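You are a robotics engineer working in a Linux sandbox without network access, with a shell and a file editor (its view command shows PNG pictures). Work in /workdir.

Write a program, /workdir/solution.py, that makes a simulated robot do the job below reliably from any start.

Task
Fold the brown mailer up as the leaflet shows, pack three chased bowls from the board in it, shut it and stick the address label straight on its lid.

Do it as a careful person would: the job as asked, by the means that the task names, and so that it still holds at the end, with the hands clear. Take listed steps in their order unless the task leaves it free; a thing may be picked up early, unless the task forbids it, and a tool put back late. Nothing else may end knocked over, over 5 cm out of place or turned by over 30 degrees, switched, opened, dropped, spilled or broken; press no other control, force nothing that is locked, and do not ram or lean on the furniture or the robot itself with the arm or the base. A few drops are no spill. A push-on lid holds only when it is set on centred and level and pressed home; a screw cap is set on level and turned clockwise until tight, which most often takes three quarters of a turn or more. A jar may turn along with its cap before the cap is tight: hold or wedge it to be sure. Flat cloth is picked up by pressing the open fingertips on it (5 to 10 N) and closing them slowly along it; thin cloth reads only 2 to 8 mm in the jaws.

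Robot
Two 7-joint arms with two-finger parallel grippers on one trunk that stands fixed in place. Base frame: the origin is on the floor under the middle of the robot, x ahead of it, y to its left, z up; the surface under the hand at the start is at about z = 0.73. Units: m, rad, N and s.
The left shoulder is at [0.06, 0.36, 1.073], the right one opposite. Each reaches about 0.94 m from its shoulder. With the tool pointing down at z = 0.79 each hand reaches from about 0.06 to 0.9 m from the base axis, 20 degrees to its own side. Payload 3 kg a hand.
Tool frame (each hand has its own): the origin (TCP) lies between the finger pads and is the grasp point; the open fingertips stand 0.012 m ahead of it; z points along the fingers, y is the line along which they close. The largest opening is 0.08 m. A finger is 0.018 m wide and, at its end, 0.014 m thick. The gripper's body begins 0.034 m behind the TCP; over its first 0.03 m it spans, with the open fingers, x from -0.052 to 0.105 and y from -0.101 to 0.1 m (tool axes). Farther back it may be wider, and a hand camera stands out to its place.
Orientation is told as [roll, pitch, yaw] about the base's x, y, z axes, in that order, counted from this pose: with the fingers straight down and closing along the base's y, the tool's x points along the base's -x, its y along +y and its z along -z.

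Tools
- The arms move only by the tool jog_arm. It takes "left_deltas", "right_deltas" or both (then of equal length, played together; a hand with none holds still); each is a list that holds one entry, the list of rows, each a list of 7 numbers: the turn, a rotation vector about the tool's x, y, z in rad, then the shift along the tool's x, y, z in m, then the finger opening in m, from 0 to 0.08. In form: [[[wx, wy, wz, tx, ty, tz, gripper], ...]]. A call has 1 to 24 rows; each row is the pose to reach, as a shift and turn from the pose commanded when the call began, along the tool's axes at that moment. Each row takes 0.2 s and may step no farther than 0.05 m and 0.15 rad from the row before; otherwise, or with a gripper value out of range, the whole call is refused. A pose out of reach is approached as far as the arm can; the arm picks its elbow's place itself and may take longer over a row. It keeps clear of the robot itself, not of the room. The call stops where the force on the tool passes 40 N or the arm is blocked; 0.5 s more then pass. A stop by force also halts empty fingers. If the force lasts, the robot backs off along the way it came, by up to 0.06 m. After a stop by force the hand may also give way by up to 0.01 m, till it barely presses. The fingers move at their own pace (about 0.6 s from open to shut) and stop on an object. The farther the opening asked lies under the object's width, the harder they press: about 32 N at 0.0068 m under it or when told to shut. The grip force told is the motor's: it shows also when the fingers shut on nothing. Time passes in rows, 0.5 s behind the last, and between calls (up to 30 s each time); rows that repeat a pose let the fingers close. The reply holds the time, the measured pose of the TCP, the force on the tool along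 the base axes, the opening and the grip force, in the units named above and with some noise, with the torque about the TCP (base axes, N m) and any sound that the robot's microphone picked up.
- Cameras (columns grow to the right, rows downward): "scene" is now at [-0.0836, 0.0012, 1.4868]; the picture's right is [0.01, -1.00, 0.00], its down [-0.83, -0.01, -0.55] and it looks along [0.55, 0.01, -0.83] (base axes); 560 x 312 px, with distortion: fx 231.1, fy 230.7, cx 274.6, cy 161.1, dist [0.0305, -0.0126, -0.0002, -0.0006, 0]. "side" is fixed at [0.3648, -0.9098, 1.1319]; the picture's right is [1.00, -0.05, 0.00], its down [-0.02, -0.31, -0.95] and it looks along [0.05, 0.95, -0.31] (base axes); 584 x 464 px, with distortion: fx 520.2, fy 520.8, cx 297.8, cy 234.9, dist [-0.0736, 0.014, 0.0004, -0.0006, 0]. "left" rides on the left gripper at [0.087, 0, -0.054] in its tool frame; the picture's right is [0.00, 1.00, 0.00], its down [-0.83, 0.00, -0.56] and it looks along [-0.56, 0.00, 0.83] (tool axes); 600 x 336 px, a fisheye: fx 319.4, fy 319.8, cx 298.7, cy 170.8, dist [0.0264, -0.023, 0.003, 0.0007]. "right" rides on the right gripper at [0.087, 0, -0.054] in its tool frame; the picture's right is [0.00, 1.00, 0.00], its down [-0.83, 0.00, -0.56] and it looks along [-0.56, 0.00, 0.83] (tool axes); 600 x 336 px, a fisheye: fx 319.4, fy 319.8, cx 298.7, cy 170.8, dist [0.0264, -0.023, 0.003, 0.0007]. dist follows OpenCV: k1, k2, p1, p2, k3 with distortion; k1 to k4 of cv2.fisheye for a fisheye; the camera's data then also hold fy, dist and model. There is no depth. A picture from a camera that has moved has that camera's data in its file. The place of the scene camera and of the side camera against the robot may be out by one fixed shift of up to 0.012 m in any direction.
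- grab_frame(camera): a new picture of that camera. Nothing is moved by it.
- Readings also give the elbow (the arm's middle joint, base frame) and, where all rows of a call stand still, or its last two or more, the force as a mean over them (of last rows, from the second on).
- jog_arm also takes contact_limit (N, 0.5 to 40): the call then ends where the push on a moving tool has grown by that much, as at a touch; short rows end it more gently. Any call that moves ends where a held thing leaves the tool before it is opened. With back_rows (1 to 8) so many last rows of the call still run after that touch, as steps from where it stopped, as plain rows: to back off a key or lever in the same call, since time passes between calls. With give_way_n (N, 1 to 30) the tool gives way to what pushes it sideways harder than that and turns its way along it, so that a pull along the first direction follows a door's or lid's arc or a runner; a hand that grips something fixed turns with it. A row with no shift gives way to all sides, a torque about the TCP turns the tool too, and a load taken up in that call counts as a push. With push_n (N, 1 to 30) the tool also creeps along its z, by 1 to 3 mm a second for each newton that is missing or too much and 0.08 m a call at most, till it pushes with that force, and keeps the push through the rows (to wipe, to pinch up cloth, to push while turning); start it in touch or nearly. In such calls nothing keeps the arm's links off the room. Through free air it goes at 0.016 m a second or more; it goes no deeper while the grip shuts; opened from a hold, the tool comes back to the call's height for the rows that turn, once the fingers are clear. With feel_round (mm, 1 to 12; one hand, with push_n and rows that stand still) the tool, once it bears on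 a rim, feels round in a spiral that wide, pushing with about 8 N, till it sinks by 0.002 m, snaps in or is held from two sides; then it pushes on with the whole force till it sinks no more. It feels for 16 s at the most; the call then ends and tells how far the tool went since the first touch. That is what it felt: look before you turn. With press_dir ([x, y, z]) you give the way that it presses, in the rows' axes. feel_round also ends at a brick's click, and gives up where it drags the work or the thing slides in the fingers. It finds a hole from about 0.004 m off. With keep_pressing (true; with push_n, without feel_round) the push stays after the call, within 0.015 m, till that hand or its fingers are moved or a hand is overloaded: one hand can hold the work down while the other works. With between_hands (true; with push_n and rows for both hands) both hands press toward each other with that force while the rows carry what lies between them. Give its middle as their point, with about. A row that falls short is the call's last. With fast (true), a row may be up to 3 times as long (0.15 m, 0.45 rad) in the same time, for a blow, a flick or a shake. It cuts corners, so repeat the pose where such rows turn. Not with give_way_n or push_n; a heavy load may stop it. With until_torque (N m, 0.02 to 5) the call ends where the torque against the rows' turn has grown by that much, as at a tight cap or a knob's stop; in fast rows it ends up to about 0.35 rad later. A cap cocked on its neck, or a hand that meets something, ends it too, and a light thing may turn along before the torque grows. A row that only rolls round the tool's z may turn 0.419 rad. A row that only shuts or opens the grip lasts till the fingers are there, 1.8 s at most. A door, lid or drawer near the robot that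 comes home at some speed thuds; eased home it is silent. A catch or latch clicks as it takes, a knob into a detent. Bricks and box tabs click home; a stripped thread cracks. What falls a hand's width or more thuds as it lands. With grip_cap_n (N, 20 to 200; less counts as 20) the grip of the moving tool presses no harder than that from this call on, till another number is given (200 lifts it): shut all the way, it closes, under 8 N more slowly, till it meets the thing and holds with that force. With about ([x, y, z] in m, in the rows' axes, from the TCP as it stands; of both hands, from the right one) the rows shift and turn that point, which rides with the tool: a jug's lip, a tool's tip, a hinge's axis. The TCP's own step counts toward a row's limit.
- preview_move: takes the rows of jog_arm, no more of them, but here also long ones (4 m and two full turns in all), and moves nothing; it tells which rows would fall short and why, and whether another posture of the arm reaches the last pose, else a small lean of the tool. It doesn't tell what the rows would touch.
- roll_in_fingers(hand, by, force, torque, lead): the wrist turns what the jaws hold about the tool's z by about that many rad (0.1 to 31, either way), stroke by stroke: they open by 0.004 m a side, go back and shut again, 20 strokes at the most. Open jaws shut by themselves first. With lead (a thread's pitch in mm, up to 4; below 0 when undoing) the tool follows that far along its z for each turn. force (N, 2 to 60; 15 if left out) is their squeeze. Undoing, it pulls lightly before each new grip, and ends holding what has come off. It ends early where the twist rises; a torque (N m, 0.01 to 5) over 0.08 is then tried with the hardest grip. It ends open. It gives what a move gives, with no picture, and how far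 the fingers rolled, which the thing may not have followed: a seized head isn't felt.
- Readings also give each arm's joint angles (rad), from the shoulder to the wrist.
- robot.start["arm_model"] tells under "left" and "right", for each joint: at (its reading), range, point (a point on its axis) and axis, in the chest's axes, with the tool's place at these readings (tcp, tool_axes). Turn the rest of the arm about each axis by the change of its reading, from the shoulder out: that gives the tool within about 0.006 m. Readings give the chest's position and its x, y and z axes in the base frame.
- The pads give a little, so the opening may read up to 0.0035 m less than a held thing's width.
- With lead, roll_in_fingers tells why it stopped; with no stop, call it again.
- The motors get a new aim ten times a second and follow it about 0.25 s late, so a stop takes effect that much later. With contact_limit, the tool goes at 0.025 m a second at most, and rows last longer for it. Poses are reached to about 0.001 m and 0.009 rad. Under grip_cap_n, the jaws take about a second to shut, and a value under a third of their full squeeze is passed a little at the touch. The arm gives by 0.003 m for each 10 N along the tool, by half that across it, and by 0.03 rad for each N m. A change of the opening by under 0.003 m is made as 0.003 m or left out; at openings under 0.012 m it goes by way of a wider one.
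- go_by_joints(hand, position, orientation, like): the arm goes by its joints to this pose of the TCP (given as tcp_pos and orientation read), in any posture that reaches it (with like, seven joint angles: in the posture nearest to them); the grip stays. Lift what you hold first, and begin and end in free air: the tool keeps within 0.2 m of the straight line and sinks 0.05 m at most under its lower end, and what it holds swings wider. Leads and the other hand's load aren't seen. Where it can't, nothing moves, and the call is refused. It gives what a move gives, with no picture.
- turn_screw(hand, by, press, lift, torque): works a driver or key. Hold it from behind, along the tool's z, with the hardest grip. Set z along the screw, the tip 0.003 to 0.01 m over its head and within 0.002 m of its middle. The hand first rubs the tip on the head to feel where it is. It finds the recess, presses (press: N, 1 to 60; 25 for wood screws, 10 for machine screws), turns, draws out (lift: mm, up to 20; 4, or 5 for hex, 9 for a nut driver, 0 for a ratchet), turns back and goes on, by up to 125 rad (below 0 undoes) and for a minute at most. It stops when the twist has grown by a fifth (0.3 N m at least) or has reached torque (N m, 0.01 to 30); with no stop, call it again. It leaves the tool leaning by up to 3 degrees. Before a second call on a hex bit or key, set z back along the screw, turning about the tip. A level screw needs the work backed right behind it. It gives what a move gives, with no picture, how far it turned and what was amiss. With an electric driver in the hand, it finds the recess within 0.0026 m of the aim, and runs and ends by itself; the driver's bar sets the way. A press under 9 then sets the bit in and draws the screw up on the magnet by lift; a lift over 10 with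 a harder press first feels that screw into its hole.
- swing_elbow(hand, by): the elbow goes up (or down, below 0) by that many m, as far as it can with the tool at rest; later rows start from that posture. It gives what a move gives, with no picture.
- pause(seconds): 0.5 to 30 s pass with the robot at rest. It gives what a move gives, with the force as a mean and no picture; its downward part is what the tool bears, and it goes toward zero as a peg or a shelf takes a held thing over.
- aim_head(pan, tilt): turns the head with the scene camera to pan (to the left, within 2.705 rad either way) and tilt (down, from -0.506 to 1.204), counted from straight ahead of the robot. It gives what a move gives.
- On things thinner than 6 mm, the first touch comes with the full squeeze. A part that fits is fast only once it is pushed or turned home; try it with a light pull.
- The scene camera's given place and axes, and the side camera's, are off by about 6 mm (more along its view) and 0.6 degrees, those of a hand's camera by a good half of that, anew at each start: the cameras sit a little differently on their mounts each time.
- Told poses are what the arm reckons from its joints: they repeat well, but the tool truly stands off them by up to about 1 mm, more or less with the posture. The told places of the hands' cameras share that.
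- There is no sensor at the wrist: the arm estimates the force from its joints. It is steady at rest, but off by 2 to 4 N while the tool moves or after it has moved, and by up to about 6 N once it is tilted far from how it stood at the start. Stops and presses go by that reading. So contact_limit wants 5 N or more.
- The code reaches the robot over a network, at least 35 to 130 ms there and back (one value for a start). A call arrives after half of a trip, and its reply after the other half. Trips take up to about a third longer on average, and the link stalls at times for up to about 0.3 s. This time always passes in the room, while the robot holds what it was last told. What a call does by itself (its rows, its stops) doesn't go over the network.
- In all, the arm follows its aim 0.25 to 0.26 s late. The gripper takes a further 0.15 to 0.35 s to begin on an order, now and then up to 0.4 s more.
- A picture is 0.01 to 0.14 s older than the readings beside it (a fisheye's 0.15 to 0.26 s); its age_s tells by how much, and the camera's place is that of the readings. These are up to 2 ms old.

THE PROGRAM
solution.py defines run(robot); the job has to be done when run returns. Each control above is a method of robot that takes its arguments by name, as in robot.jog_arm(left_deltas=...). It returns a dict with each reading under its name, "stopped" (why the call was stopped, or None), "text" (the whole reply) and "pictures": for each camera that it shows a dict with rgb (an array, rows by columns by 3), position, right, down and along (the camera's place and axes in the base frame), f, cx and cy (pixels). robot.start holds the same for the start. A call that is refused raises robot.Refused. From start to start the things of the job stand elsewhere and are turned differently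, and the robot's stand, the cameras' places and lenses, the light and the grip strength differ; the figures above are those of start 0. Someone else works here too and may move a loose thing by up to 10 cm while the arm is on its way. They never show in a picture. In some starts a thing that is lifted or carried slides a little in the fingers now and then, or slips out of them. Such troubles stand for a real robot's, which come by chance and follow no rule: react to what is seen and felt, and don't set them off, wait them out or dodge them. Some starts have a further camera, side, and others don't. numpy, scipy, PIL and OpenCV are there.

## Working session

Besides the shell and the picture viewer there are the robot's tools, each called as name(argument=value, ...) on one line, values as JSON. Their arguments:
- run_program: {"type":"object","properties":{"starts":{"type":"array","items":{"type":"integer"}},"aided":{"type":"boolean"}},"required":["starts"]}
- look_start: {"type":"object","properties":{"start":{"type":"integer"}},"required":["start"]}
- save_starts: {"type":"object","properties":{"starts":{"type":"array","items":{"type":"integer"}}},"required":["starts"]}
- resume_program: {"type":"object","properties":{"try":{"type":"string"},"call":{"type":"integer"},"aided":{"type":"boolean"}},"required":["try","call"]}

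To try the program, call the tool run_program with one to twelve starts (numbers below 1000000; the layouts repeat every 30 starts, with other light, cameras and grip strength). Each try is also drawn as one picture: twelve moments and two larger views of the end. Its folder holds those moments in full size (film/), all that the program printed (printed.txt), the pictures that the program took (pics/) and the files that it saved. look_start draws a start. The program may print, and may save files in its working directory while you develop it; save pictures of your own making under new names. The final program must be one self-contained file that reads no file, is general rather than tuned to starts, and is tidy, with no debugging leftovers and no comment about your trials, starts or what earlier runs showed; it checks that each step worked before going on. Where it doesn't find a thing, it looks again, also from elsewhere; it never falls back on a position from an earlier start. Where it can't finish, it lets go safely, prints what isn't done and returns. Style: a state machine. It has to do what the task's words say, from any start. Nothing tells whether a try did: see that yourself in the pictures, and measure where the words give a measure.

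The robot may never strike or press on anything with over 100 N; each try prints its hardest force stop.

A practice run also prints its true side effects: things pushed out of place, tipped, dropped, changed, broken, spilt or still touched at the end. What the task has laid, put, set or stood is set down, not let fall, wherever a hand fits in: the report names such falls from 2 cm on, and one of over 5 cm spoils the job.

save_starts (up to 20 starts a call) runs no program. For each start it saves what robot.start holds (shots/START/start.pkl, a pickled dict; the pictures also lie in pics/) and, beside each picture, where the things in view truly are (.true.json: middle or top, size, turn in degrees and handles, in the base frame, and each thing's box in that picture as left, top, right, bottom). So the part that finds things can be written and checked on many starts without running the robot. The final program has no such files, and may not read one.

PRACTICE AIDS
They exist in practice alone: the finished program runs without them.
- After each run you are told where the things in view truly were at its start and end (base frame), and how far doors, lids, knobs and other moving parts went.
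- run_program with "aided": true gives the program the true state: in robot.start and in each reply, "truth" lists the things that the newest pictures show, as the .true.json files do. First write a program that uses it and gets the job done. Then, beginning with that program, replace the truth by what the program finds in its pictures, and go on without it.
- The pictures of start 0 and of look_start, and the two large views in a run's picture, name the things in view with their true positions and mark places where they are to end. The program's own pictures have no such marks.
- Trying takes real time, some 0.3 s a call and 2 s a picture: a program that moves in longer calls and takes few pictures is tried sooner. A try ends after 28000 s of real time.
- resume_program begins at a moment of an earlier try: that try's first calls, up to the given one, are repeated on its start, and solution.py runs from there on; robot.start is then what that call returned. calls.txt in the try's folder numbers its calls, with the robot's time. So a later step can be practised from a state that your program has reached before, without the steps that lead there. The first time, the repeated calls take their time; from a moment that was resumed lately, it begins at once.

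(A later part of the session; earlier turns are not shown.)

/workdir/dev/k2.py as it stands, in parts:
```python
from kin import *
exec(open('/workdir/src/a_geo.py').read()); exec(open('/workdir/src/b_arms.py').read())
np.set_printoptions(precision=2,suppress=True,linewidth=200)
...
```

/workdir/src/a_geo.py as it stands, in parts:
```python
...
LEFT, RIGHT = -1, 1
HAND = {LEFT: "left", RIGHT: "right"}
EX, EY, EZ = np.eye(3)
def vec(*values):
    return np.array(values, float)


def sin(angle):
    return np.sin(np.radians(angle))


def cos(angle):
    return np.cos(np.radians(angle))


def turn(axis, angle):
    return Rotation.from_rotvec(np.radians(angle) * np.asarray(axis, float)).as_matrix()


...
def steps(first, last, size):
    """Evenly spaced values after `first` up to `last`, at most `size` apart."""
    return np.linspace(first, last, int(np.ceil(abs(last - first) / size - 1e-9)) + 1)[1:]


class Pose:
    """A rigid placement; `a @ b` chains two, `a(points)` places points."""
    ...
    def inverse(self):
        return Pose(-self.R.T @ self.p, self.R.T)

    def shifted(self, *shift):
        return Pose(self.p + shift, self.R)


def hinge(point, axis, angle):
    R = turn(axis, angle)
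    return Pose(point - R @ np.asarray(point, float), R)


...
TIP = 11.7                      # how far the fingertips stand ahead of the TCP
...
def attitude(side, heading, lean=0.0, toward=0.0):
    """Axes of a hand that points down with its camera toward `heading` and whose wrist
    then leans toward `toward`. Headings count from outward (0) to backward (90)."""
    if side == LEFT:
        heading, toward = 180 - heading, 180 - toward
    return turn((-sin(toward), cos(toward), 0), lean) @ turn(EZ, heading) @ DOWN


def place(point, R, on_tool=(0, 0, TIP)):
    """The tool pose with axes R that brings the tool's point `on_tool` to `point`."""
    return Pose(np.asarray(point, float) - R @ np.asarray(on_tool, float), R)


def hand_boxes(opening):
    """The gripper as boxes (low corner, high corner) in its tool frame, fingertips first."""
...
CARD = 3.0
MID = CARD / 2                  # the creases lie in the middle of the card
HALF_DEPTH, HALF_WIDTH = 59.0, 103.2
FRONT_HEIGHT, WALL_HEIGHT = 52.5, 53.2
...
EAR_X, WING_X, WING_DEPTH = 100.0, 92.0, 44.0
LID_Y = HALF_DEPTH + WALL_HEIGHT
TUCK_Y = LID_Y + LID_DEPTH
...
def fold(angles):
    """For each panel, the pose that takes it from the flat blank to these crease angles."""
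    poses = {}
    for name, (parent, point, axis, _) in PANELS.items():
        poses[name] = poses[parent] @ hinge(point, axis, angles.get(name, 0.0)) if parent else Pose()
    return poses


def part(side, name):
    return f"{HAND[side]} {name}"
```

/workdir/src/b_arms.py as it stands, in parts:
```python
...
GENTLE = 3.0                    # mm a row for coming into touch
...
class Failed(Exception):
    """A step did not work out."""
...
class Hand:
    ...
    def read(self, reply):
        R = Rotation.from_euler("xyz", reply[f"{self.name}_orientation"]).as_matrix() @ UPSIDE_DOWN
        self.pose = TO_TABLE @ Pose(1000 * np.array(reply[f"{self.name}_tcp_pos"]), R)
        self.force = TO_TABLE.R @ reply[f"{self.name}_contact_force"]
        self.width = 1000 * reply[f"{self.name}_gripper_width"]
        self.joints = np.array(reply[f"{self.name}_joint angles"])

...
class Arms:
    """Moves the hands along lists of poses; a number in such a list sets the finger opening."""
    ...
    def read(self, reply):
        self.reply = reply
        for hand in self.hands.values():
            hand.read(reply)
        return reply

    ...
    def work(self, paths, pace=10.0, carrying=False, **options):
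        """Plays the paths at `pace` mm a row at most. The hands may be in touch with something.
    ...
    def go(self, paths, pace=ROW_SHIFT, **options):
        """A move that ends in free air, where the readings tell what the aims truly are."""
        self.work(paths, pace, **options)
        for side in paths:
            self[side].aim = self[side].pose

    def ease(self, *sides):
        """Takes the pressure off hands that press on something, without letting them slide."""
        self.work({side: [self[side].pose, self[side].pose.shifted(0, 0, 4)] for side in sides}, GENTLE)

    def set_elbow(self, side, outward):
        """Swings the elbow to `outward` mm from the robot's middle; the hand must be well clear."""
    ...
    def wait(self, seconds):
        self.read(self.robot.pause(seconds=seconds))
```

View /workdir/v/a.png

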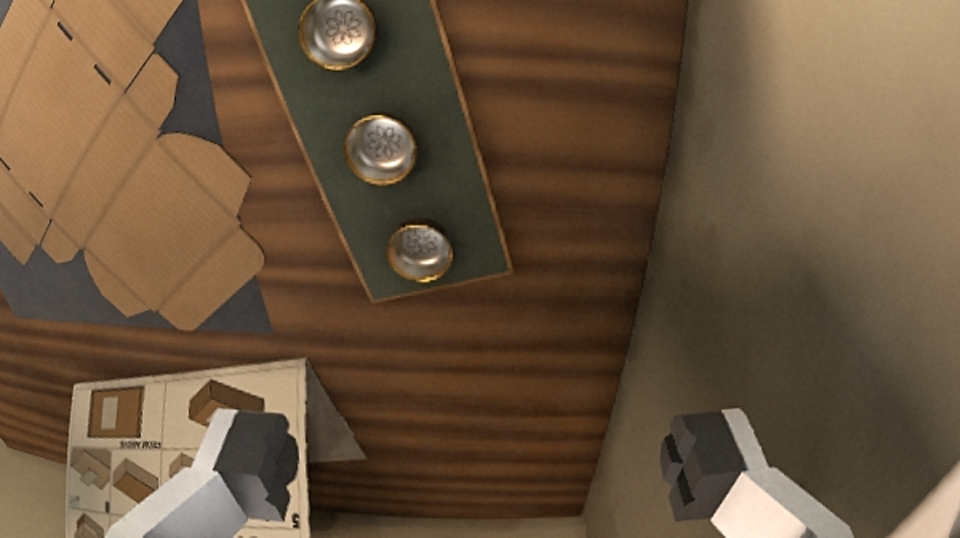

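```bash
cd /workdir; cat > src/c_moves.py <<'E'


# ---------------------------------------------------------------- where a hand stands, in the mailer's frame

SIDE_CHAIN = ("outer", "top", "inner")
BOXED = {"front": 90, "back": 90,
         **{part(side, name): 90 for side in HAND for name in ("front ear", "back ear", *SIDE_CHAIN)}}
RIM = WALL_HEIGHT + CARD        # height of the finished walls and of the shut lid
FRONT_CORNER, BACK_CORNER = (-9, 0, TIP), (9, 0, TIP)   # edges of the shut fingertips

# Attitudes along a stroke: (crease angle, heading, lean, toward).
FRONT_STROKE = [(0, -90, 10, -90), (15, -90, 19, -90), (40, -90, 26, -80), (80, -90, 28, -62),
                (125, -90, 26, -58), (150, -90, 19, -85)]
BACK_EAR_STROKE = [(-24, 8, 18, -5), (0, 0, 18, 0), (15, -20, 18, -15), (30, -40, 18, -20), (45, -50, 18, -20),
                   (80, -60, 18, -20), (100, -80, 22, -30), (115, -90, 24, -40), (135, -90, 24, -50),
                   (145, -90, 23, -65)]
FRONT_EAR_STROKE = [(-40, -150, 15, -90), (50, -150, 15, -90), (80, -135, 15, -90), (110, -120, 15, -90),
                    (130, -105, 12, -30), (150, -105, 15, 30)]


def springs_back_to(deepest):
    """The angle at which a crease comes to rest after it was folded to `deepest`."""
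    return 0.616 * (deepest - 5)


def stroke_attitude(side, stroke, angle):
    at, heading, lean, toward = np.array(stroke, float).T
    heading, x, y = (np.interp(angle, at, values) for values in (heading, lean * cos(toward), lean * sin(toward)))
    return attitude(side, heading, np.hypot(x, y), np.degrees(np.arctan2(y, x)))


def against(point, normal, R):
    """The tool pose whose shut fingertips touch the plane through `point` from the side `normal`."""
    inward = R.T @ -normal
    reach = max((np.where(inward > 0, high, low) - (0, 0, TIP)) @ inward for low, high in hand_boxes(0)[:2])
    return place(point + normal * reach, R)


def wall_point(wall, x, height, angle, off=0.0):
    """A point `off` mm off the outer face of the front or back wall, `height` from its crease."""
    way = -1 if wall == "front" else 1
    return fold({wall: angle})[wall]((x, way * (HALF_DEPTH + height), -off))


def front_lift(angle, gap=-4.0):
    """The left finger at the front wall: first its flank lifts the edge, then its tip pushes the face."""
    R = stroke_attitude(LEFT, FRONT_STROKE, angle)
    if angle < 62:
        height = FRONT_HEIGHT + gap * np.interp(angle, (35, 62), (1, 0.25))
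        return place(wall_point("front", -28, height, angle), R, (-9, 0, TIP - np.interp(angle, (25, 62), (11, 6))))
    return place(wall_point("front", -28, np.interp(angle, (100, 160), (45.5, 37)), angle), R, FRONT_CORNER)


def front_press(angle):
    """The left fingertips flat on the free edge of the front wall."""
    edge = wall_point("front", -30, FRONT_HEIGHT, angle)
    return place(edge, attitude(LEFT, 0))


def front_pinch(side, x, angle, lean):
    upright = Pose((side * x, -HALF_DEPTH, MID + 38), attitude(side, 0, lean, 0))
    return hinge(vec(0, -HALF_DEPTH, MID), -EX, angle - 90) @ upright


def back_lift(angle):
    """The right finger reaching in from the side under the tuck flap, while back wall and lid lie low."""
    point = wall_point("back", 68, 186, angle, np.interp(angle, (20, 90), (36.5, 14.5)))
    return place(point, attitude(RIGHT, -180, 45, 0))


def back_push(angle, height=198):
    R = attitude(RIGHT, -90, np.interp(angle, (90, 130, 150), (0, 25, 18)), 90)
    return place(wall_point("back", -10, height, angle), R, BACK_CORNER)


def back_ear_push(side, angles, angle):
    """Opening and pose of a hand that straddles the back ear and pushes it with one pad."""
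    name = part(side, "back ear")
    ear, R = fold({**angles, name: angle})[name], stroke_attitude(side, BACK_EAR_STROKE, angle)
    opening, normal = np.interp(angle, (100, 136), (80, 52)), -ear.R[:, 2]
    inward = R.T @ -normal
    point = ear((side * np.interp(angle, (40, 136), (145, 150)), 81, 0))
    point = point + normal * (9 * abs(inward[0]) - 20 * min(inward[2], 0))
    return opening, place(point, R, (0, -np.sign(inward[1]) * opening / 2, TIP))


def front_ear_push(side, angles, angle):
    name = part(side, "front ear")
    ear = fold({**angles, name: angle})[name]
    return 0.0, against(ear((side * 143, -79, 0)), -ear.R[:, 2], stroke_attitude(side, FRONT_EAR_STROKE, angle))


def side_point(side, chain, distance):
    """A point on the outer face of the inner wall, `distance` from the base along the card, and its normal."""
    wall = fold({part(side, name): angle for name, angle in zip(SIDE_CHAIN, chain)})[part(side, "inner")]
    return wall((side * (HALF_WIDTH + distance), -5, 0)), -wall.R[:, 2]


def side_lift(side, angle):
    """The finger under the unfolded side: first at its free edge, then on its face."""
    R = attitude(side, -180, np.interp(angle, (20, 40, 60), (22, 30, 36)), np.interp(angle, (30, 60), (0, -35)))
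    y = np.interp(angle, (25, 55), (0, -15))
    if angle <= 50:
        return place(side_point(side, (angle, 0, 0), 111.3)[0] + (0, y, -20), R)
    point, normal = side_point(side, (angle, 0, 0), 96)
    return against(point + (0, y, 0), normal, R)


def straddle(side, x, z, opening):
    """A hand astride the side wall, with the pad of its inner finger `x` from the middle."""
    return place((side * (x + opening / 2), -5, z), attitude(side, -90))


def lid_pinch(side, angle):
    """A hand that holds the back wall and the unfolded lid by the far end of the tuck flap."""
    return hinge(vec(0, HALF_DEPTH, MID), EX, angle - 90) @ Pose((side * 35, HALF_DEPTH, MID + 203), attitude(side, 0, 15))


def tuck_pinch(angle):
    flat = hinge(vec(0, TUCK_Y, MID), -EX, 90) @ Pose((-40, TUCK_Y, MID + 30), attitude(LEFT, 0))
    return fold({**BOXED, "tuck": angle})["tuck"] @ flat


def tuck_push(angle, opening=30):
    point = fold({**BOXED, "tuck": angle})["tuck"]((-40, TUCK_Y + np.interp(angle, (85, 95, 125), (40, 26, 33)), 0))
    return place(point + (0, np.interp(angle, (85, 95), (14, 0)) + opening / 2, 0), attitude(LEFT, 0))


def wing_push(side, angle):
    name = part(side, "wing")
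    wing = fold({**BOXED, name: angle})[name]
    R = attitude(side, -180, 62, np.interp(angle, (0, 90, 150), (10, 0, -22)))
    return against(wing((side * (WING_X + 33), LID_Y + 42, 0)), -wing.R[:, 2], R)


def lid_push(angle):
    """The right fingertips flat on the lid's front crease; they bear on it to draw it off upright."""
    crease = fold({**BOXED, "lid": angle})["lid"]((0, TUCK_Y, MID))
    bearing = np.interp(angle, (15, 30), (3.5, 0))
    return place(crease + (0, np.interp(angle, (30, 90), (0, 5)), MID + 0.5 - bearing), attitude(RIGHT, 0))
E
cat > src/e_job.py <<'E'


# ---------------------------------------------------------------- the job

SAFE_HEIGHT = 225.0             # fingertips this high pass over the upright lid
BOWL_PLACES = [((34, -2), (50, 24)), ((-34, -2), (-50, 24)), ((0, -16), None)]    # set down at, pushed on to
LABEL_PLACE = (24, 0)
LABEL_LEAN, LABEL_HELD = 48.0, 15.0
TRIES = 3


class Job:
    def __init__(self, robot):
        self.arms = Arms(robot)
        self.scene = Scene(self.arms)
        self.angles = self.scene.angles
        self.go, self.work, self.wait = self.arms.go, self.arms.work, self.arms.wait

    # ---- the state machine

    def states(self):
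        """Each state with what it does and whether that is done, in the leaflet's order."""
        scene, angles = self.scene, self.angles
        walled = self.is_rolled(LEFT)
        return [
            ("find the things", self.survey, scene.surveyed),
            ("fold the front wall up", self.fold_front, walled or angles["front"] > 89),
            ("fold the back wall up", self.fold_back, walled or angles["back"] > 76),
            ("fold the left side", lambda: self.fold_side(LEFT), walled),
            ("fold the right side", lambda: self.fold_side(RIGHT), self.is_rolled(RIGHT)),
            ("pack the bowls", self.pack, len(scene.packed()) == 3),
            ("fold the tuck flap", self.fold_tuck, angles["tuck"] > 85),
            ("fold the left wing", lambda: self.fold_wing(LEFT), angles[part(LEFT, "wing")] > 82),
            ("fold the right wing", lambda: self.fold_wing(RIGHT), angles[part(RIGHT, "wing")] > 82),
            ("shut the lid", self.shut, angles["lid"] > 85),
            ("stick the label on", self.stick_label, scene.labelled),
        ]

    def run(self):
        tries = {}
        while left := [(name, action) for name, action, done in self.states() if not done]:
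            name, action = left[0]
            tries[name] = tries.get(name, 0) + 1
            if tries[name] > TRIES:
                print("Not done:", "; ".join(name for name, _ in left))
                break
            print(f"{name}, try {tries[name]}")
            try:
                action()
            except Failed as trouble:
                print(f"Could not {name}: {trouble}")
                raise
        self.rest(LEFT, RIGHT)

    def is_rolled(self, side):
        return all(abs(self.angles[part(side, name)] - 90) < 12 for name in SIDE_CHAIN)

    # ---- getting about

    @property
    def box(self):
        return self.scene.box

    def at(self, point, R):
        return self.box @ place(point, R)

    def outward(self, pose, side, x, y, z):
        """The pose shifted along the mailer's axes, x toward this side."""
        return pose.shifted(*self.box.R @ (side * x, y, z))

    def perch(self, side):
        """Where a hand waits and looks at the mailer from."""
        x, y, _ = self.box.p
        return place((x + side * 160, max(y - 110, 250), SAFE_HEIGHT), attitude(side, -45))

    def rest(self, *sides):
        """Takes the hands straight up, then to their perches."""
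        paths = {}
        for side in sides:
            aim, perch = self.arms[side].aim, self.perch(side)
            paths[side] = [aim.shifted(0, 0, max(perch.p[2] - 60 - aim.p[2], 0)), perch]
        self.go(paths)

    def look(self, *sides):
        self.rest(*sides)
        self.scene.follow(*sides)

    def survey(self):
        self.scene.find_blank()
        x, y, _ = self.box((0, 40, 0))
        for heading, dx, dy, z in ((-90, 210, -150, 270), (0, 150, -60, 200)):
            self.go({side: [80, place((x + side * dx, max(y + dy, 280), z), attitude(side, heading))] for side in HAND})
            self.scene.remember(LEFT, RIGHT)
        self.rest(LEFT, RIGHT)
        self.scene.remember(LEFT, RIGHT)
        self.scene.take_stock()

    def station(self, y, left_room, right_room):
        """A square place for the mailer at depth y, near the middle, with this room to either side."""
        low, high = self.scene.free_span(y)
        low, high = low + left_room, high - right_room
        return Pose((np.clip(0, low, high) if low < high else (low + high) / 2, y, 0))

    def depth(self, nearest, farthest):
        """The handiest depth for the mailer within these distances from the table's edge."""
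        return np.clip(500, self.scene.edge + nearest, self.scene.edge + farthest)

    # ---- moving and holding the mailer

    def slide(self, goal):
        """Slides the flat blank over the table under two fingertips."""
        way = self.scene.free_way(goal)
        grip = Pose((0, 20, 0), turn(EZ, -yaw_of(self.box) / 2))

        def hands(boxes, *heights):
            return {side: [0] + [box @ grip @ place((side * 90, 0, z), attitude(side, 0))
                                 for box in boxes for z in heights] for side in HAND}

        self.go(hands([self.box], 110, 14))
        self.work(hands([self.box], -1), GENTLE)
        self.work(hands(way, -1), 10)
        self.arms.ease(LEFT, RIGHT)
        self.scene.box = goal
        self.go(hands([goal], 60))
        self.look(LEFT, RIGHT)

    def pinch_front(self, side, x, lean):
        pose = self.box @ front_pinch(side, x, self.angles["front"], lean)
        self.go({side: [30, pose @ Pose((0, 0, -60))]})
        self.go({side: [pose]}, 25)
        self.arms.grip(side, 0)
        if not 1 < self.arms[side].width < 6:
            raise Failed("the front wall is not in the fingers")

    def carry(self, side, goal):
        """Draws the mailer to `goal` with the hand that holds it."""
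        now = self.arms[side].aim
        then = goal @ self.box.inverse() @ now
        self.work({side: [now.shifted(0, 0, 2), then.shifted(0, 0, 2), then]}, 15)
        self.scene.box = goal

    def bear_down(self, side, by):
        self.work({side: [self.arms[side].aim.shifted(0, 0, -by)]}, 2)

    def let_go(self, side, opening=30):
        self.work({side: [self.arms[side].pose]}, 2)
        self.arms.grip(side, opening)
        self.go({side: [self.arms[side].aim @ Pose((0, 0, -65))]}, 30)

    def pin(self, side, pose, opening):
        """Presses the card on the table with the fingertips at `pose`."""
        self.go({side: [opening, pose.shifted(0, 0, 80), pose.shifted(0, 0, 16)]})
        self.work({side: [pose]}, GENTLE)

    def hold_wall(self, side):
        pose = self.at((side * 99.8, -42, 32), attitude(side, -90))
        self.go({side: [40, pose.shifted(0, 0, 80), pose]})
        self.arms.grip(side, 0)
        if not 6 < self.arms[side].width < 14:
            raise Failed("the side wall is not in the fingers")
        self.bear_down(side, 4)

    # ---- front and back wall

    def fold_front(self):
        if self.angles["front"] < 80:
            self.bring_to_edge()
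            self.lift_front()
        self.crease_front(156)

    def bring_to_edge(self):
        """Squares the blank with its front wall over the table's edge, where a finger gets under it."""
        goal = self.station(self.scene.edge + 88, 232, 232)
        for _ in range(TRIES):
            off = goal.inverse() @ self.box
            if abs(off.p[0]) < 12 and abs(off.p[1]) < 3.5 and abs(yaw_of(off)) < 3:
                return
            self.slide(goal)
        raise Failed("the blank does not slide into place")

    def lift_front(self):
        def lifter(first, last):
            return [self.box @ front_lift(angle) for angle in steps(first, last, 5)]

        holder, start = self.at((40, 4, -2), attitude(RIGHT, 90, 17, 90)), self.box @ front_lift(0, 8)
        self.pin(RIGHT, holder, 50)
        self.go({LEFT: [0, start.shifted(0, 0, 110), start.shifted(0, 0, 40)]})
        self.go({LEFT: [start]}, 20)
        self.work({LEFT: [self.box @ front_lift(0)]}, 2)
        self.work({LEFT: lifter(0, 132)}, 6)
        self.arms.ease(RIGHT)
        self.go({RIGHT: [holder.shifted(0, 0, 14), holder.shifted(20, 25, 32), holder.shifted(70, 50, 92)]}, 20)
        self.work({LEFT: lifter(132, 165)}, 4)
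        self.wait(3)
        end = self.box @ front_lift(145)
        self.go({LEFT: [end, end.shifted(0, -5, 20), end.shifted(0, -15, 50), end.shifted(0, -15, 110)]}, 12)
        self.angles["front"] = springs_back_to(148)
        self.look(LEFT, RIGHT)

    def crease_front(self, deepest):
        """Presses the upright front wall over by its edge, so that it springs back to square."""
        def presser(angle, bearing=3.0):
            return (self.box @ front_press(angle)).shifted(0, 0, -bearing)

        first, hand = self.angles["front"], self.arms[LEFT]
        self.go({LEFT: [0, presser(first, -50), presser(first, -8)]})
        self.work({LEFT: [presser(first)]}, 2)
        self.work({LEFT: [presser(angle) for angle in steps(first, deepest, 5)]}, 5)
        for _ in range(3):
            self.wait(1)
            self.bear_down(LEFT, np.clip(hand.pose.p[2] - presser(deepest, 0).p[2], -3, 6))
        self.wait(3)
        self.work({LEFT: [presser(angle, 1) for angle in steps(deepest, 110, 6)]}, 6)
        self.go({LEFT: [presser(98, -10), presser(95, -50)]}, 12)
        self.angles["front"] = springs_back_to(deepest)
        self.look(LEFT, RIGHT)

    def fold_back(self):
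        if self.angles["back"] < 15:
            self.crease_back()
        if self.angles["back"] < 45:
            self.lift_back()
        self.push_back_over()

    def crease_back(self):
        """Tips the base up about the pinned back wall; let down again, it lifts the lid off the table."""
        front, holder = self.angles["front"], self.at((70, 100, -2), attitude(RIGHT, 90, 15, 45))

        def tipped(first, last):
            return [self.box @ hinge(vec(0, HALF_DEPTH, MID), -EX, angle) @ front_pinch(LEFT, 70, front - min(angle, 10), 15)
                    for angle in steps(first, last, 4)]

        self.pinch_front(LEFT, 70, 15)
        self.pin(RIGHT, holder, 0)
        self.work({LEFT: tipped(0, 60)})
        self.wait(3)
        self.work({LEFT: tipped(60, 30)})
        self.arms.ease(RIGHT)
        self.go({RIGHT: [holder.shifted(10, 10, 42), self.at((230, 110, 200), attitude(RIGHT, 0))]}, 25)
        self.work({LEFT: tipped(30, 0)})
        self.angles["back"] = 22
        self.carry(LEFT, self.station(self.depth(45, 165), 232, 232))
        self.let_go(LEFT)
        self.look(LEFT, RIGHT)

    def lift_back(self):
        def lifter(first, last):
            return [self.box @ back_lift(angle) for angle in steps(first, last, 6)]

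        first, holder = self.angles["back"], self.at((-30, -22, -3), attitude(LEFT, -90, 8, -90))
        start = self.box @ back_lift(first - 3)
        self.go({RIGHT: [0, start.shifted(90, 0, 120)]})
        self.pin(LEFT, holder, 70)
        self.go({RIGHT: [start.shifted(50, 0, 50), start]}, 25)
        self.work({RIGHT: lifter(first, 100)}, 20)
        self.wait(3)
        self.work({RIGHT: lifter(100, 40)}, 25)
        self.angles["back"] = 54
        self.arms.ease(LEFT)
        self.go({LEFT: [holder.shifted(0, 0, 80)], RIGHT: [self.arms[RIGHT].aim.shifted(90, 0, 50)]}, 25)
        self.look(LEFT, RIGHT)

    def push_back_over(self):
        def pusher(first, last, *height):
            return [self.box @ back_push(angle, *height) for angle in steps(first, last, 5)]

        first, holder = self.angles["back"], self.at((-198, 0, -4), attitude(LEFT, 0))
        start = (self.box @ back_push(first, 215)).shifted(0, 10, -22)
        self.pin(LEFT, holder, 50)
        self.go({RIGHT: [0, self.outward(start, RIGHT, 170, -60, 70), self.outward(start, RIGHT, 120, 0, 0), start]})
        self.work({RIGHT: pusher(first, 132)}, 20)
        self.work({RIGHT: [self.box @ back_push(132, 60), self.box @ back_push(134, 46)]}, 12)
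        self.work({RIGHT: pusher(134, 158, 46)}, 4)
        self.wait(6)
        self.work({RIGHT: [self.box @ back_push(132, 46), self.box @ back_push(130)] + pusher(130, 78)}, 20)
        self.angles["back"] = 86
        self.arms.ease(LEFT)
        self.go({RIGHT: [self.arms[RIGHT].aim.shifted(0, 10, 60)], LEFT: [holder.shifted(0, 0, 110)]})
        self.go({RIGHT: [self.at((200, 30, 260), attitude(RIGHT, -90))]})
        self.look(LEFT, RIGHT)

    # ---- ears and side walls

    def fold_side(self, side):
        first = side == LEFT
        self.arms.set_elbow(-side, 400)
        self.pinch_front(-side, 80 if first else 72, 22)
        room = (240, 232) if first else (125, 315)
        self.carry(-side, self.station(self.depth(65, 260), *room))
        self.bear_down(-side, 6)
        self.look(side)
        self.fold_ear(side, "back ear", back_ear_push, (-23, 136, 66), [(50, -5, 120), (18, 0, 50)], (20, -10, 70))
        self.fold_ear(side, "front ear", front_ear_push, (-45, 145, 72), [(0, 0, 70)], (0, 0, 70))
        self.lift_side(side, 48 if first else 36)
        if first:
            self.let_go(-side)
            self.look(side)
            self.hold_lid(-side)
        self.look(side)
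        self.roll_side(side)
        if not first:
            self.bear_down(-side, -6)
            self.rest(side)
            self.carry(-side, self.station(self.depth(65, 260), 220, 240))
        self.let_go(-side)
        self.go({-side: [self.outward(self.arms[-side].aim, -side, 110, -40, 0)]})
        self.angles["back"] = self.angles["front"] = 90
        self.look(LEFT, RIGHT)

    def fold_ear(self, side, name, push, stroke, way_in, way_out):
        def pusher(first, last, size):
            poses = [push(side, self.angles, angle) for angle in steps(first, last, size)]
            return [item for opening, pose in poses for item in (opening, self.box @ pose)]

        first, deepest, last = stroke
        opening, start = push(side, self.angles, first)
        start = self.box @ start
        self.go({side: [opening] + [self.outward(start, side, *shift) for shift in way_in] + [start]}, 40)
        self.work({side: pusher(first, deepest, 10)}, 10)
        self.wait(3)
        self.work({side: pusher(deepest, last, 12)}, 14)
        self.angles[part(side, name)] = springs_back_to(deepest - 8)
        self.go({side: [self.outward(self.arms[side].aim, side, *way_out)]}, 30)

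    def lift_side(self, side, tilt):
        """The holding hand lifts the mailer, so that a finger gets under the side and raises it."""
        def lifter(first, last, size):
            return [self.box @ side_lift(side, angle) for angle in steps(first, last, size)]

        holder, start = self.arms[-side].aim, self.at((side * 218, -3, 15), attitude(side, -180, 20))
        self.go({side: [0, self.outward(start, side, 25, 0, 110), self.outward(start, side, 12, 0, 40)]})
        self.work({-side: [holder.shifted(0, 0, tilt)]}, 6)
        self.go({side: [self.outward(start, side, 12, 0, 0), start]}, 15)
        self.work({-side: [holder], side: [self.box @ side_lift(side, 20)]}, 4)
        self.work({side: lifter(20, 50, 6) + lifter(50, 92, 6)}, 10)
        self.wait(2)
        self.work({side: lifter(92, 52, 10) + lifter(52, 38, 14)}, 20)
        self.angles[part(side, "outer")] = 40
        self.go({side: [self.outward(self.arms[side].aim, side, 22, 0, 50)]}, 20)

    def hold_lid(self, side):
        """Holds the back wall square, and the mailer down, by the end of the tuck flap."""
        first, now = self.angles["back"], self.arms[side].aim
        pose = self.box @ lid_pinch(side, first)
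        above = pose @ Pose((0, 0, -45))
        self.go({side: [70, now.shifted(0, 0, above.p[2] - now.p[2]), above, pose]}, 30)
        self.arms.grip(side, 0)
        if not 1 < self.arms[side].width < 6:
            raise Failed("the tuck flap is not in the fingers")
        self.work({side: [(self.box @ lid_pinch(side, angle)).shifted(0, 0, -4)
                          for angle in (first, *steps(first, 93, 3))]}, 4)
        self.angles["back"] = 92

    def roll_side(self, side):
        """Rolls the inner wall over the ears, squeezes it against the outer one and presses its tabs home."""
        def astride(x, z, opening=56):
            return self.box @ straddle(side, x, z, opening)

        def raised(angle):
            x, _, z = side_point(side, (angle, 0, 0), 111.3)[0]
            return astride(side * x + 14, z - 17)

        def bent(angle):
            x, _, z = side_point(side, (90, angle, 0), WALL_HEIGHT + np.interp(angle, (0, 90), (40, 46)))[0]
            return astride(side * x + 14, z)

        def on_top(z):
            return self.at((side * 99.5, -5, z), attitude(side, -90))

        self.go({side: [56, raised(38).shifted(0, 0, 50), raised(38)]})
        self.work({side: [*map(raised, steps(38, 90, 6)), *map(bent, steps(0, 92, 8))]}, 8)
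        self.wait(2)
        self.work({side: [astride(64, 42), 42, astride(63, 40, 42), astride(63, 13, 42)]}, 4)
        for opening in (30, 20, 12):
            self.work({side: [opening, astride(105 - opening, 13, opening)]}, GENTLE)
            self.wait(0.5)
        self.work({side: [astride(94, 2, 12)]}, GENTLE)
        self.arms.grip(side, 0)
        self.wait(1)
        self.work({side: [astride(94, 13, 12)]}, GENTLE)
        self.arms.grip(side, 26)
        self.angles.update({part(side, name): 90 for name in ("front ear", "back ear", *SIDE_CHAIN)})
        self.go({side: [astride(94, 72, 12)]}, 20)
        self.go({side: [0, on_top(68)]})
        self.wait(0.5)
        self.work({side: [on_top(56)]}, 4)
        self.work({side: [on_top(44)]}, 2)
        self.wait(1)
        self.work({side: [on_top(56)]}, GENTLE)
        self.go({side: [on_top(100)]}, 20)

    # ---- the bowls

    def pack(self):
        while (count := len(self.scene.packed())) < 3:
            self.pack_bowl(*BOWL_PLACES[count])

    def pack_bowl(self, spot, corner):
        R = attitude(LEFT, -90)

        def inside(x, y, z):
            return self.at((x, y, z), R)

        def above(z):
            return place((*bowl[:2], z), R)

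        bowl = min(self.scene.loose(), key=lambda p: p[1])
        self.go({LEFT: [80, inside(-240, -60, 200), above(170).shifted(0, -40, 0)]})
        bowl = self.scene.find_bowl(LEFT, bowl)
        self.go({LEFT: [above(60)]})
        self.go({LEFT: [above(bowl[2])]}, 20)
        self.arms.grip(LEFT, 0)
        if not 46 < self.arms[LEFT].width < 58:
            raise Failed("no bowl is in the fingers")
        x, y = spot
        abreast = place((min(bowl[0], self.box.p[0] - 240), self.box((0, y, 0))[1], 54), R)
        self.work({LEFT: [above(54), abreast, inside(-160, y, 54), inside(-150, y, 80), inside(x, y, 80),
                          inside(x, y, 22)]}, 35, carrying=True)
        self.work({LEFT: [inside(x, y, 13)]}, GENTLE)
        self.arms.grip(LEFT, 62)
        self.go({LEFT: [inside(x, y, 45)]}, 20)
        if corner:
            self.go({LEFT: [24, inside(x, y, 46), inside(x, y - 40, 45), inside(x, y - 40, 14)]}, 15)
            self.work({LEFT: [inside(x, y - 30, 14), inside(corner[0], corner[1] - 33, 14)]}, 6)
            self.go({LEFT: [inside(corner[0], corner[1] - 40, 14)]}, 6)
        self.go({LEFT: [80 if not corner else 24, inside(x, -30, 110)]})
        self.scene.moved_bowl(bowl, self.box((*(corner or spot), 14)))
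        self.look(LEFT)

    # ---- tuck flap, wings and lid

    def fold_tuck(self):
        def pinched(first, last, size):
            return [self.box @ tuck_pinch(angle) for angle in steps(first, last, size)]

        self.go({LEFT: [self.at((-230, -60, 260), attitude(LEFT, -45))]})
        self.hold_wall(RIGHT)
        pose = self.box @ tuck_pinch(0)
        self.go({LEFT: [40, pose.shifted(0, 0, 60), pose]})
        self.arms.grip(LEFT, 0)
        self.work({LEFT: pinched(0, 62, 4)})
        self.wait(3)
        self.work({LEFT: pinched(62, 31, 6)})
        self.angles["tuck"] = 33
        self.arms.grip(LEFT, 30)
        self.go({LEFT: [self.arms[LEFT].aim @ Pose((0, 0, -45))]})
        start, squeeze = self.box @ tuck_push(18), self.at((-40, 57, 146), attitude(LEFT, 0))
        self.go({LEFT: [start.shifted(0, 0, 35), start]})
        self.work({LEFT: [self.box @ tuck_push(angle) for angle in steps(18, 135, 6)]}, 6)
        self.work({LEFT: [0, squeeze]}, 2)
        self.wait(6)
        self.work({LEFT: [80, squeeze.shifted(0, -12, 0)]}, GENTLE)
        self.angles["tuck"] = 103
        self.go({LEFT: [squeeze.shifted(0, -14, 80)]}, 20)
        self.go({LEFT: [self.at((-230, -20, 240), attitude(LEFT, -45))]})
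        self.let_go(RIGHT, 40)
        self.look(LEFT, RIGHT)

    def fold_wing(self, side):
        def pusher(first, last, size):
            return [self.box @ wing_push(side, angle) for angle in steps(first, last, size)]

        start = self.box @ wing_push(side, -12)
        self.go({side: [0, self.at((side * 230, -20, 230), attitude(side, -110))]})
        self.hold_wall(-side)
        self.go({side: [self.outward(start, side, 70, -20, 110), self.outward(start, side, 40, 0, 20), start]})
        self.work({side: pusher(-12, 164, 8)}, 8)
        self.wait(6)
        self.work({side: pusher(164, 80, 12)}, 12)
        self.angles[part(side, "wing")] = 88
        self.go({side: [self.outward(self.arms[side].aim, side, 50, -20, 30),
                        self.at((side * 230, -42, 200), attitude(side, -110))]})
        self.let_go(-side, 40)
        self.look(LEFT, RIGHT)

    def shut(self):
        start, home = self.box @ lid_push(self.angles["lid"]), self.box @ lid_push(90)
        self.go({LEFT: [self.outward(self.perch(LEFT), LEFT, 80, 0, 0)], RIGHT: [0, start.shifted(0, 0, 60)]})
        self.go({RIGHT: [start.shifted(0, 0, 12)]})
        self.work({RIGHT: [start]}, GENTLE)
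        self.work({RIGHT: [self.box @ lid_push(angle) for angle in steps(self.angles["lid"], 90, 3)]}, 6)
        self.bear_down(RIGHT, 7)
        self.wait(3)
        self.work({RIGHT: [home]}, GENTLE)
        self.angles["lid"] = 90
        self.go({RIGHT: [home.shifted(0, 0, 60)]}, 12)
        self.look(LEFT, RIGHT)

    # ---- the label

    def stick_label(self):
        R = attitude(RIGHT, 0, LABEL_LEAN, -90)
        self.go({RIGHT: [44, place(self.scene.label((0, -70, 110)), attitude(RIGHT, -60))]})
        self.scene.find_label(RIGHT)
        pinch = self.scene.label @ place((0, -26, 4), R)
        self.go({RIGHT: [pinch.shifted(0, 0, 70), pinch @ Pose((0, 0, -50))]})
        self.go({RIGHT: [pinch]}, 10)
        self.arms.grip(RIGHT, 0)
        self.work({RIGHT: [pinch.shifted(*self.scene.label.R @ (0, -14, 70))]}, 5)
        free = 80 - LABEL_HELD
        x, y = LABEL_PLACE
        touch = self.at((x, y + 40 - free * sin(LABEL_LEAN), RIM + free * cos(LABEL_LEAN)), R)
        self.go({RIGHT: [touch.shifted(0, 0, 40)]})
        self.scene.labelled = True


def run(robot):
    Job(robot).run()
E
cat >> src/a_geo.py <<'E'
E
python3 - <<'E'
s=open('/workdir/src/a_geo.py').read()
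s=s.replace('''def hinge(point, axis, angle):''','''def yaw_of(pose):
    return np.degrees(np.arctan2(pose.R[1, 0], pose.R[0, 0]))


def hinge(point, axis, angle):''')
open('/workdir/src/a_geo.py','w').write(s)
E
python3 - <<'E'
import pickle,json,glob,numpy as np
for s in range(30):
    seen={}
    for f in glob.glob(f'/workdir/shots/{s}/pics/*.true.json'):
        d=json.load(open(f))
        for t in (d if isinstance(d,list) else d.get('things',d)):
            if t['name'] in('address label','board','brown mailer','leaflet','label feeder'): seen[t['name']]=t
    g=lambda n: '%4d %4d %4d'%(-1000*seen[n]['centre'][1],1000*seen[n]['centre'][0],seen[n]['yaw']+90) if n in seen else ' '*14
    print('%2d'%s,'|'.join(g(n) for n in('brown mailer','board','address label','leaflet')))
print(seen.get('leaflet'),seen['board'])
E
```

```text
 0   -5  393   37|-362  444   15| 370  427  -26| -60  825   12
 1  -49  602   -3|-410  614   10| 358  596   35|              
 2 -116  479  -39|-424  565  -10| 315  434   32|              
 3   14  487  -18|-352  501   13| 297  422   -4|              
 4  -70  437  -12|              | 383  492   10|              
 5  -51  521  -67|-281  563    2| 355  376  -20|              
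 6   15  538   10|-390  618   -1| 341  506  -26|              
 7  -33  562   36|-392  543    1| 311  481    8|              
 8  -66  427  -17|-355  556  -11| 381  435   21|              
 9    6  589  -21|              | 384  670  -23|              
10  -34  492  -25|-375  589    5| 302  493   -8|              
11  -10  426  -14|              | 327  477  -33|              
12  -63  571   -3|-407  631   25| 291  573   16|              
13   -2  590   23|-319  596    8| 373  537   -7|              
14 -115  484   -5|-415  509    7| 315  330  -26|-124  864    4
15  -34  551   74|-405  522   25| 279  480   -3|              
16  -56  549    1|              | 275  514  -25|              
17   21  433  -20|              | 314  486  -13|              
18  -18  543   31|-363  557  -16| 389  526    9|              
19   -1  546    0|-350  619   19| 323  528   -2|              
20  -52  408  -26|-372  450   -2| 298  451   20|              
21 -130  616   11|              | 219  700    7|              
22  -75  599  -50|-385  629    4| 339  613  -36|              
23  -76  574  -19|-351  685  -11| 358  555   30|              
24   52  501   16|-325  564  -17| 368  522   18|              
25   -9  497  -23|              | 308  440  -23|              
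26  -17  580  -24|-438  587   -3| 337  535    6|              
27   54  498    6|              | 337  483    6|              
28  -69  421    2|-421  518   -6| 276  467   -4| -40  886    3
29  -31  448  -28|-353  510  -26| 396  459  -11|              
None {'name': 'board', 'centre': [0.51, 0.353, 0.735], 'size': [0.14, 0.3, 0.01], 'yaw': -116.0, 'tilt': 0, 'foot_top_z': [0.73, 0.74], 'box': [269, -44, 501, 216]}
```

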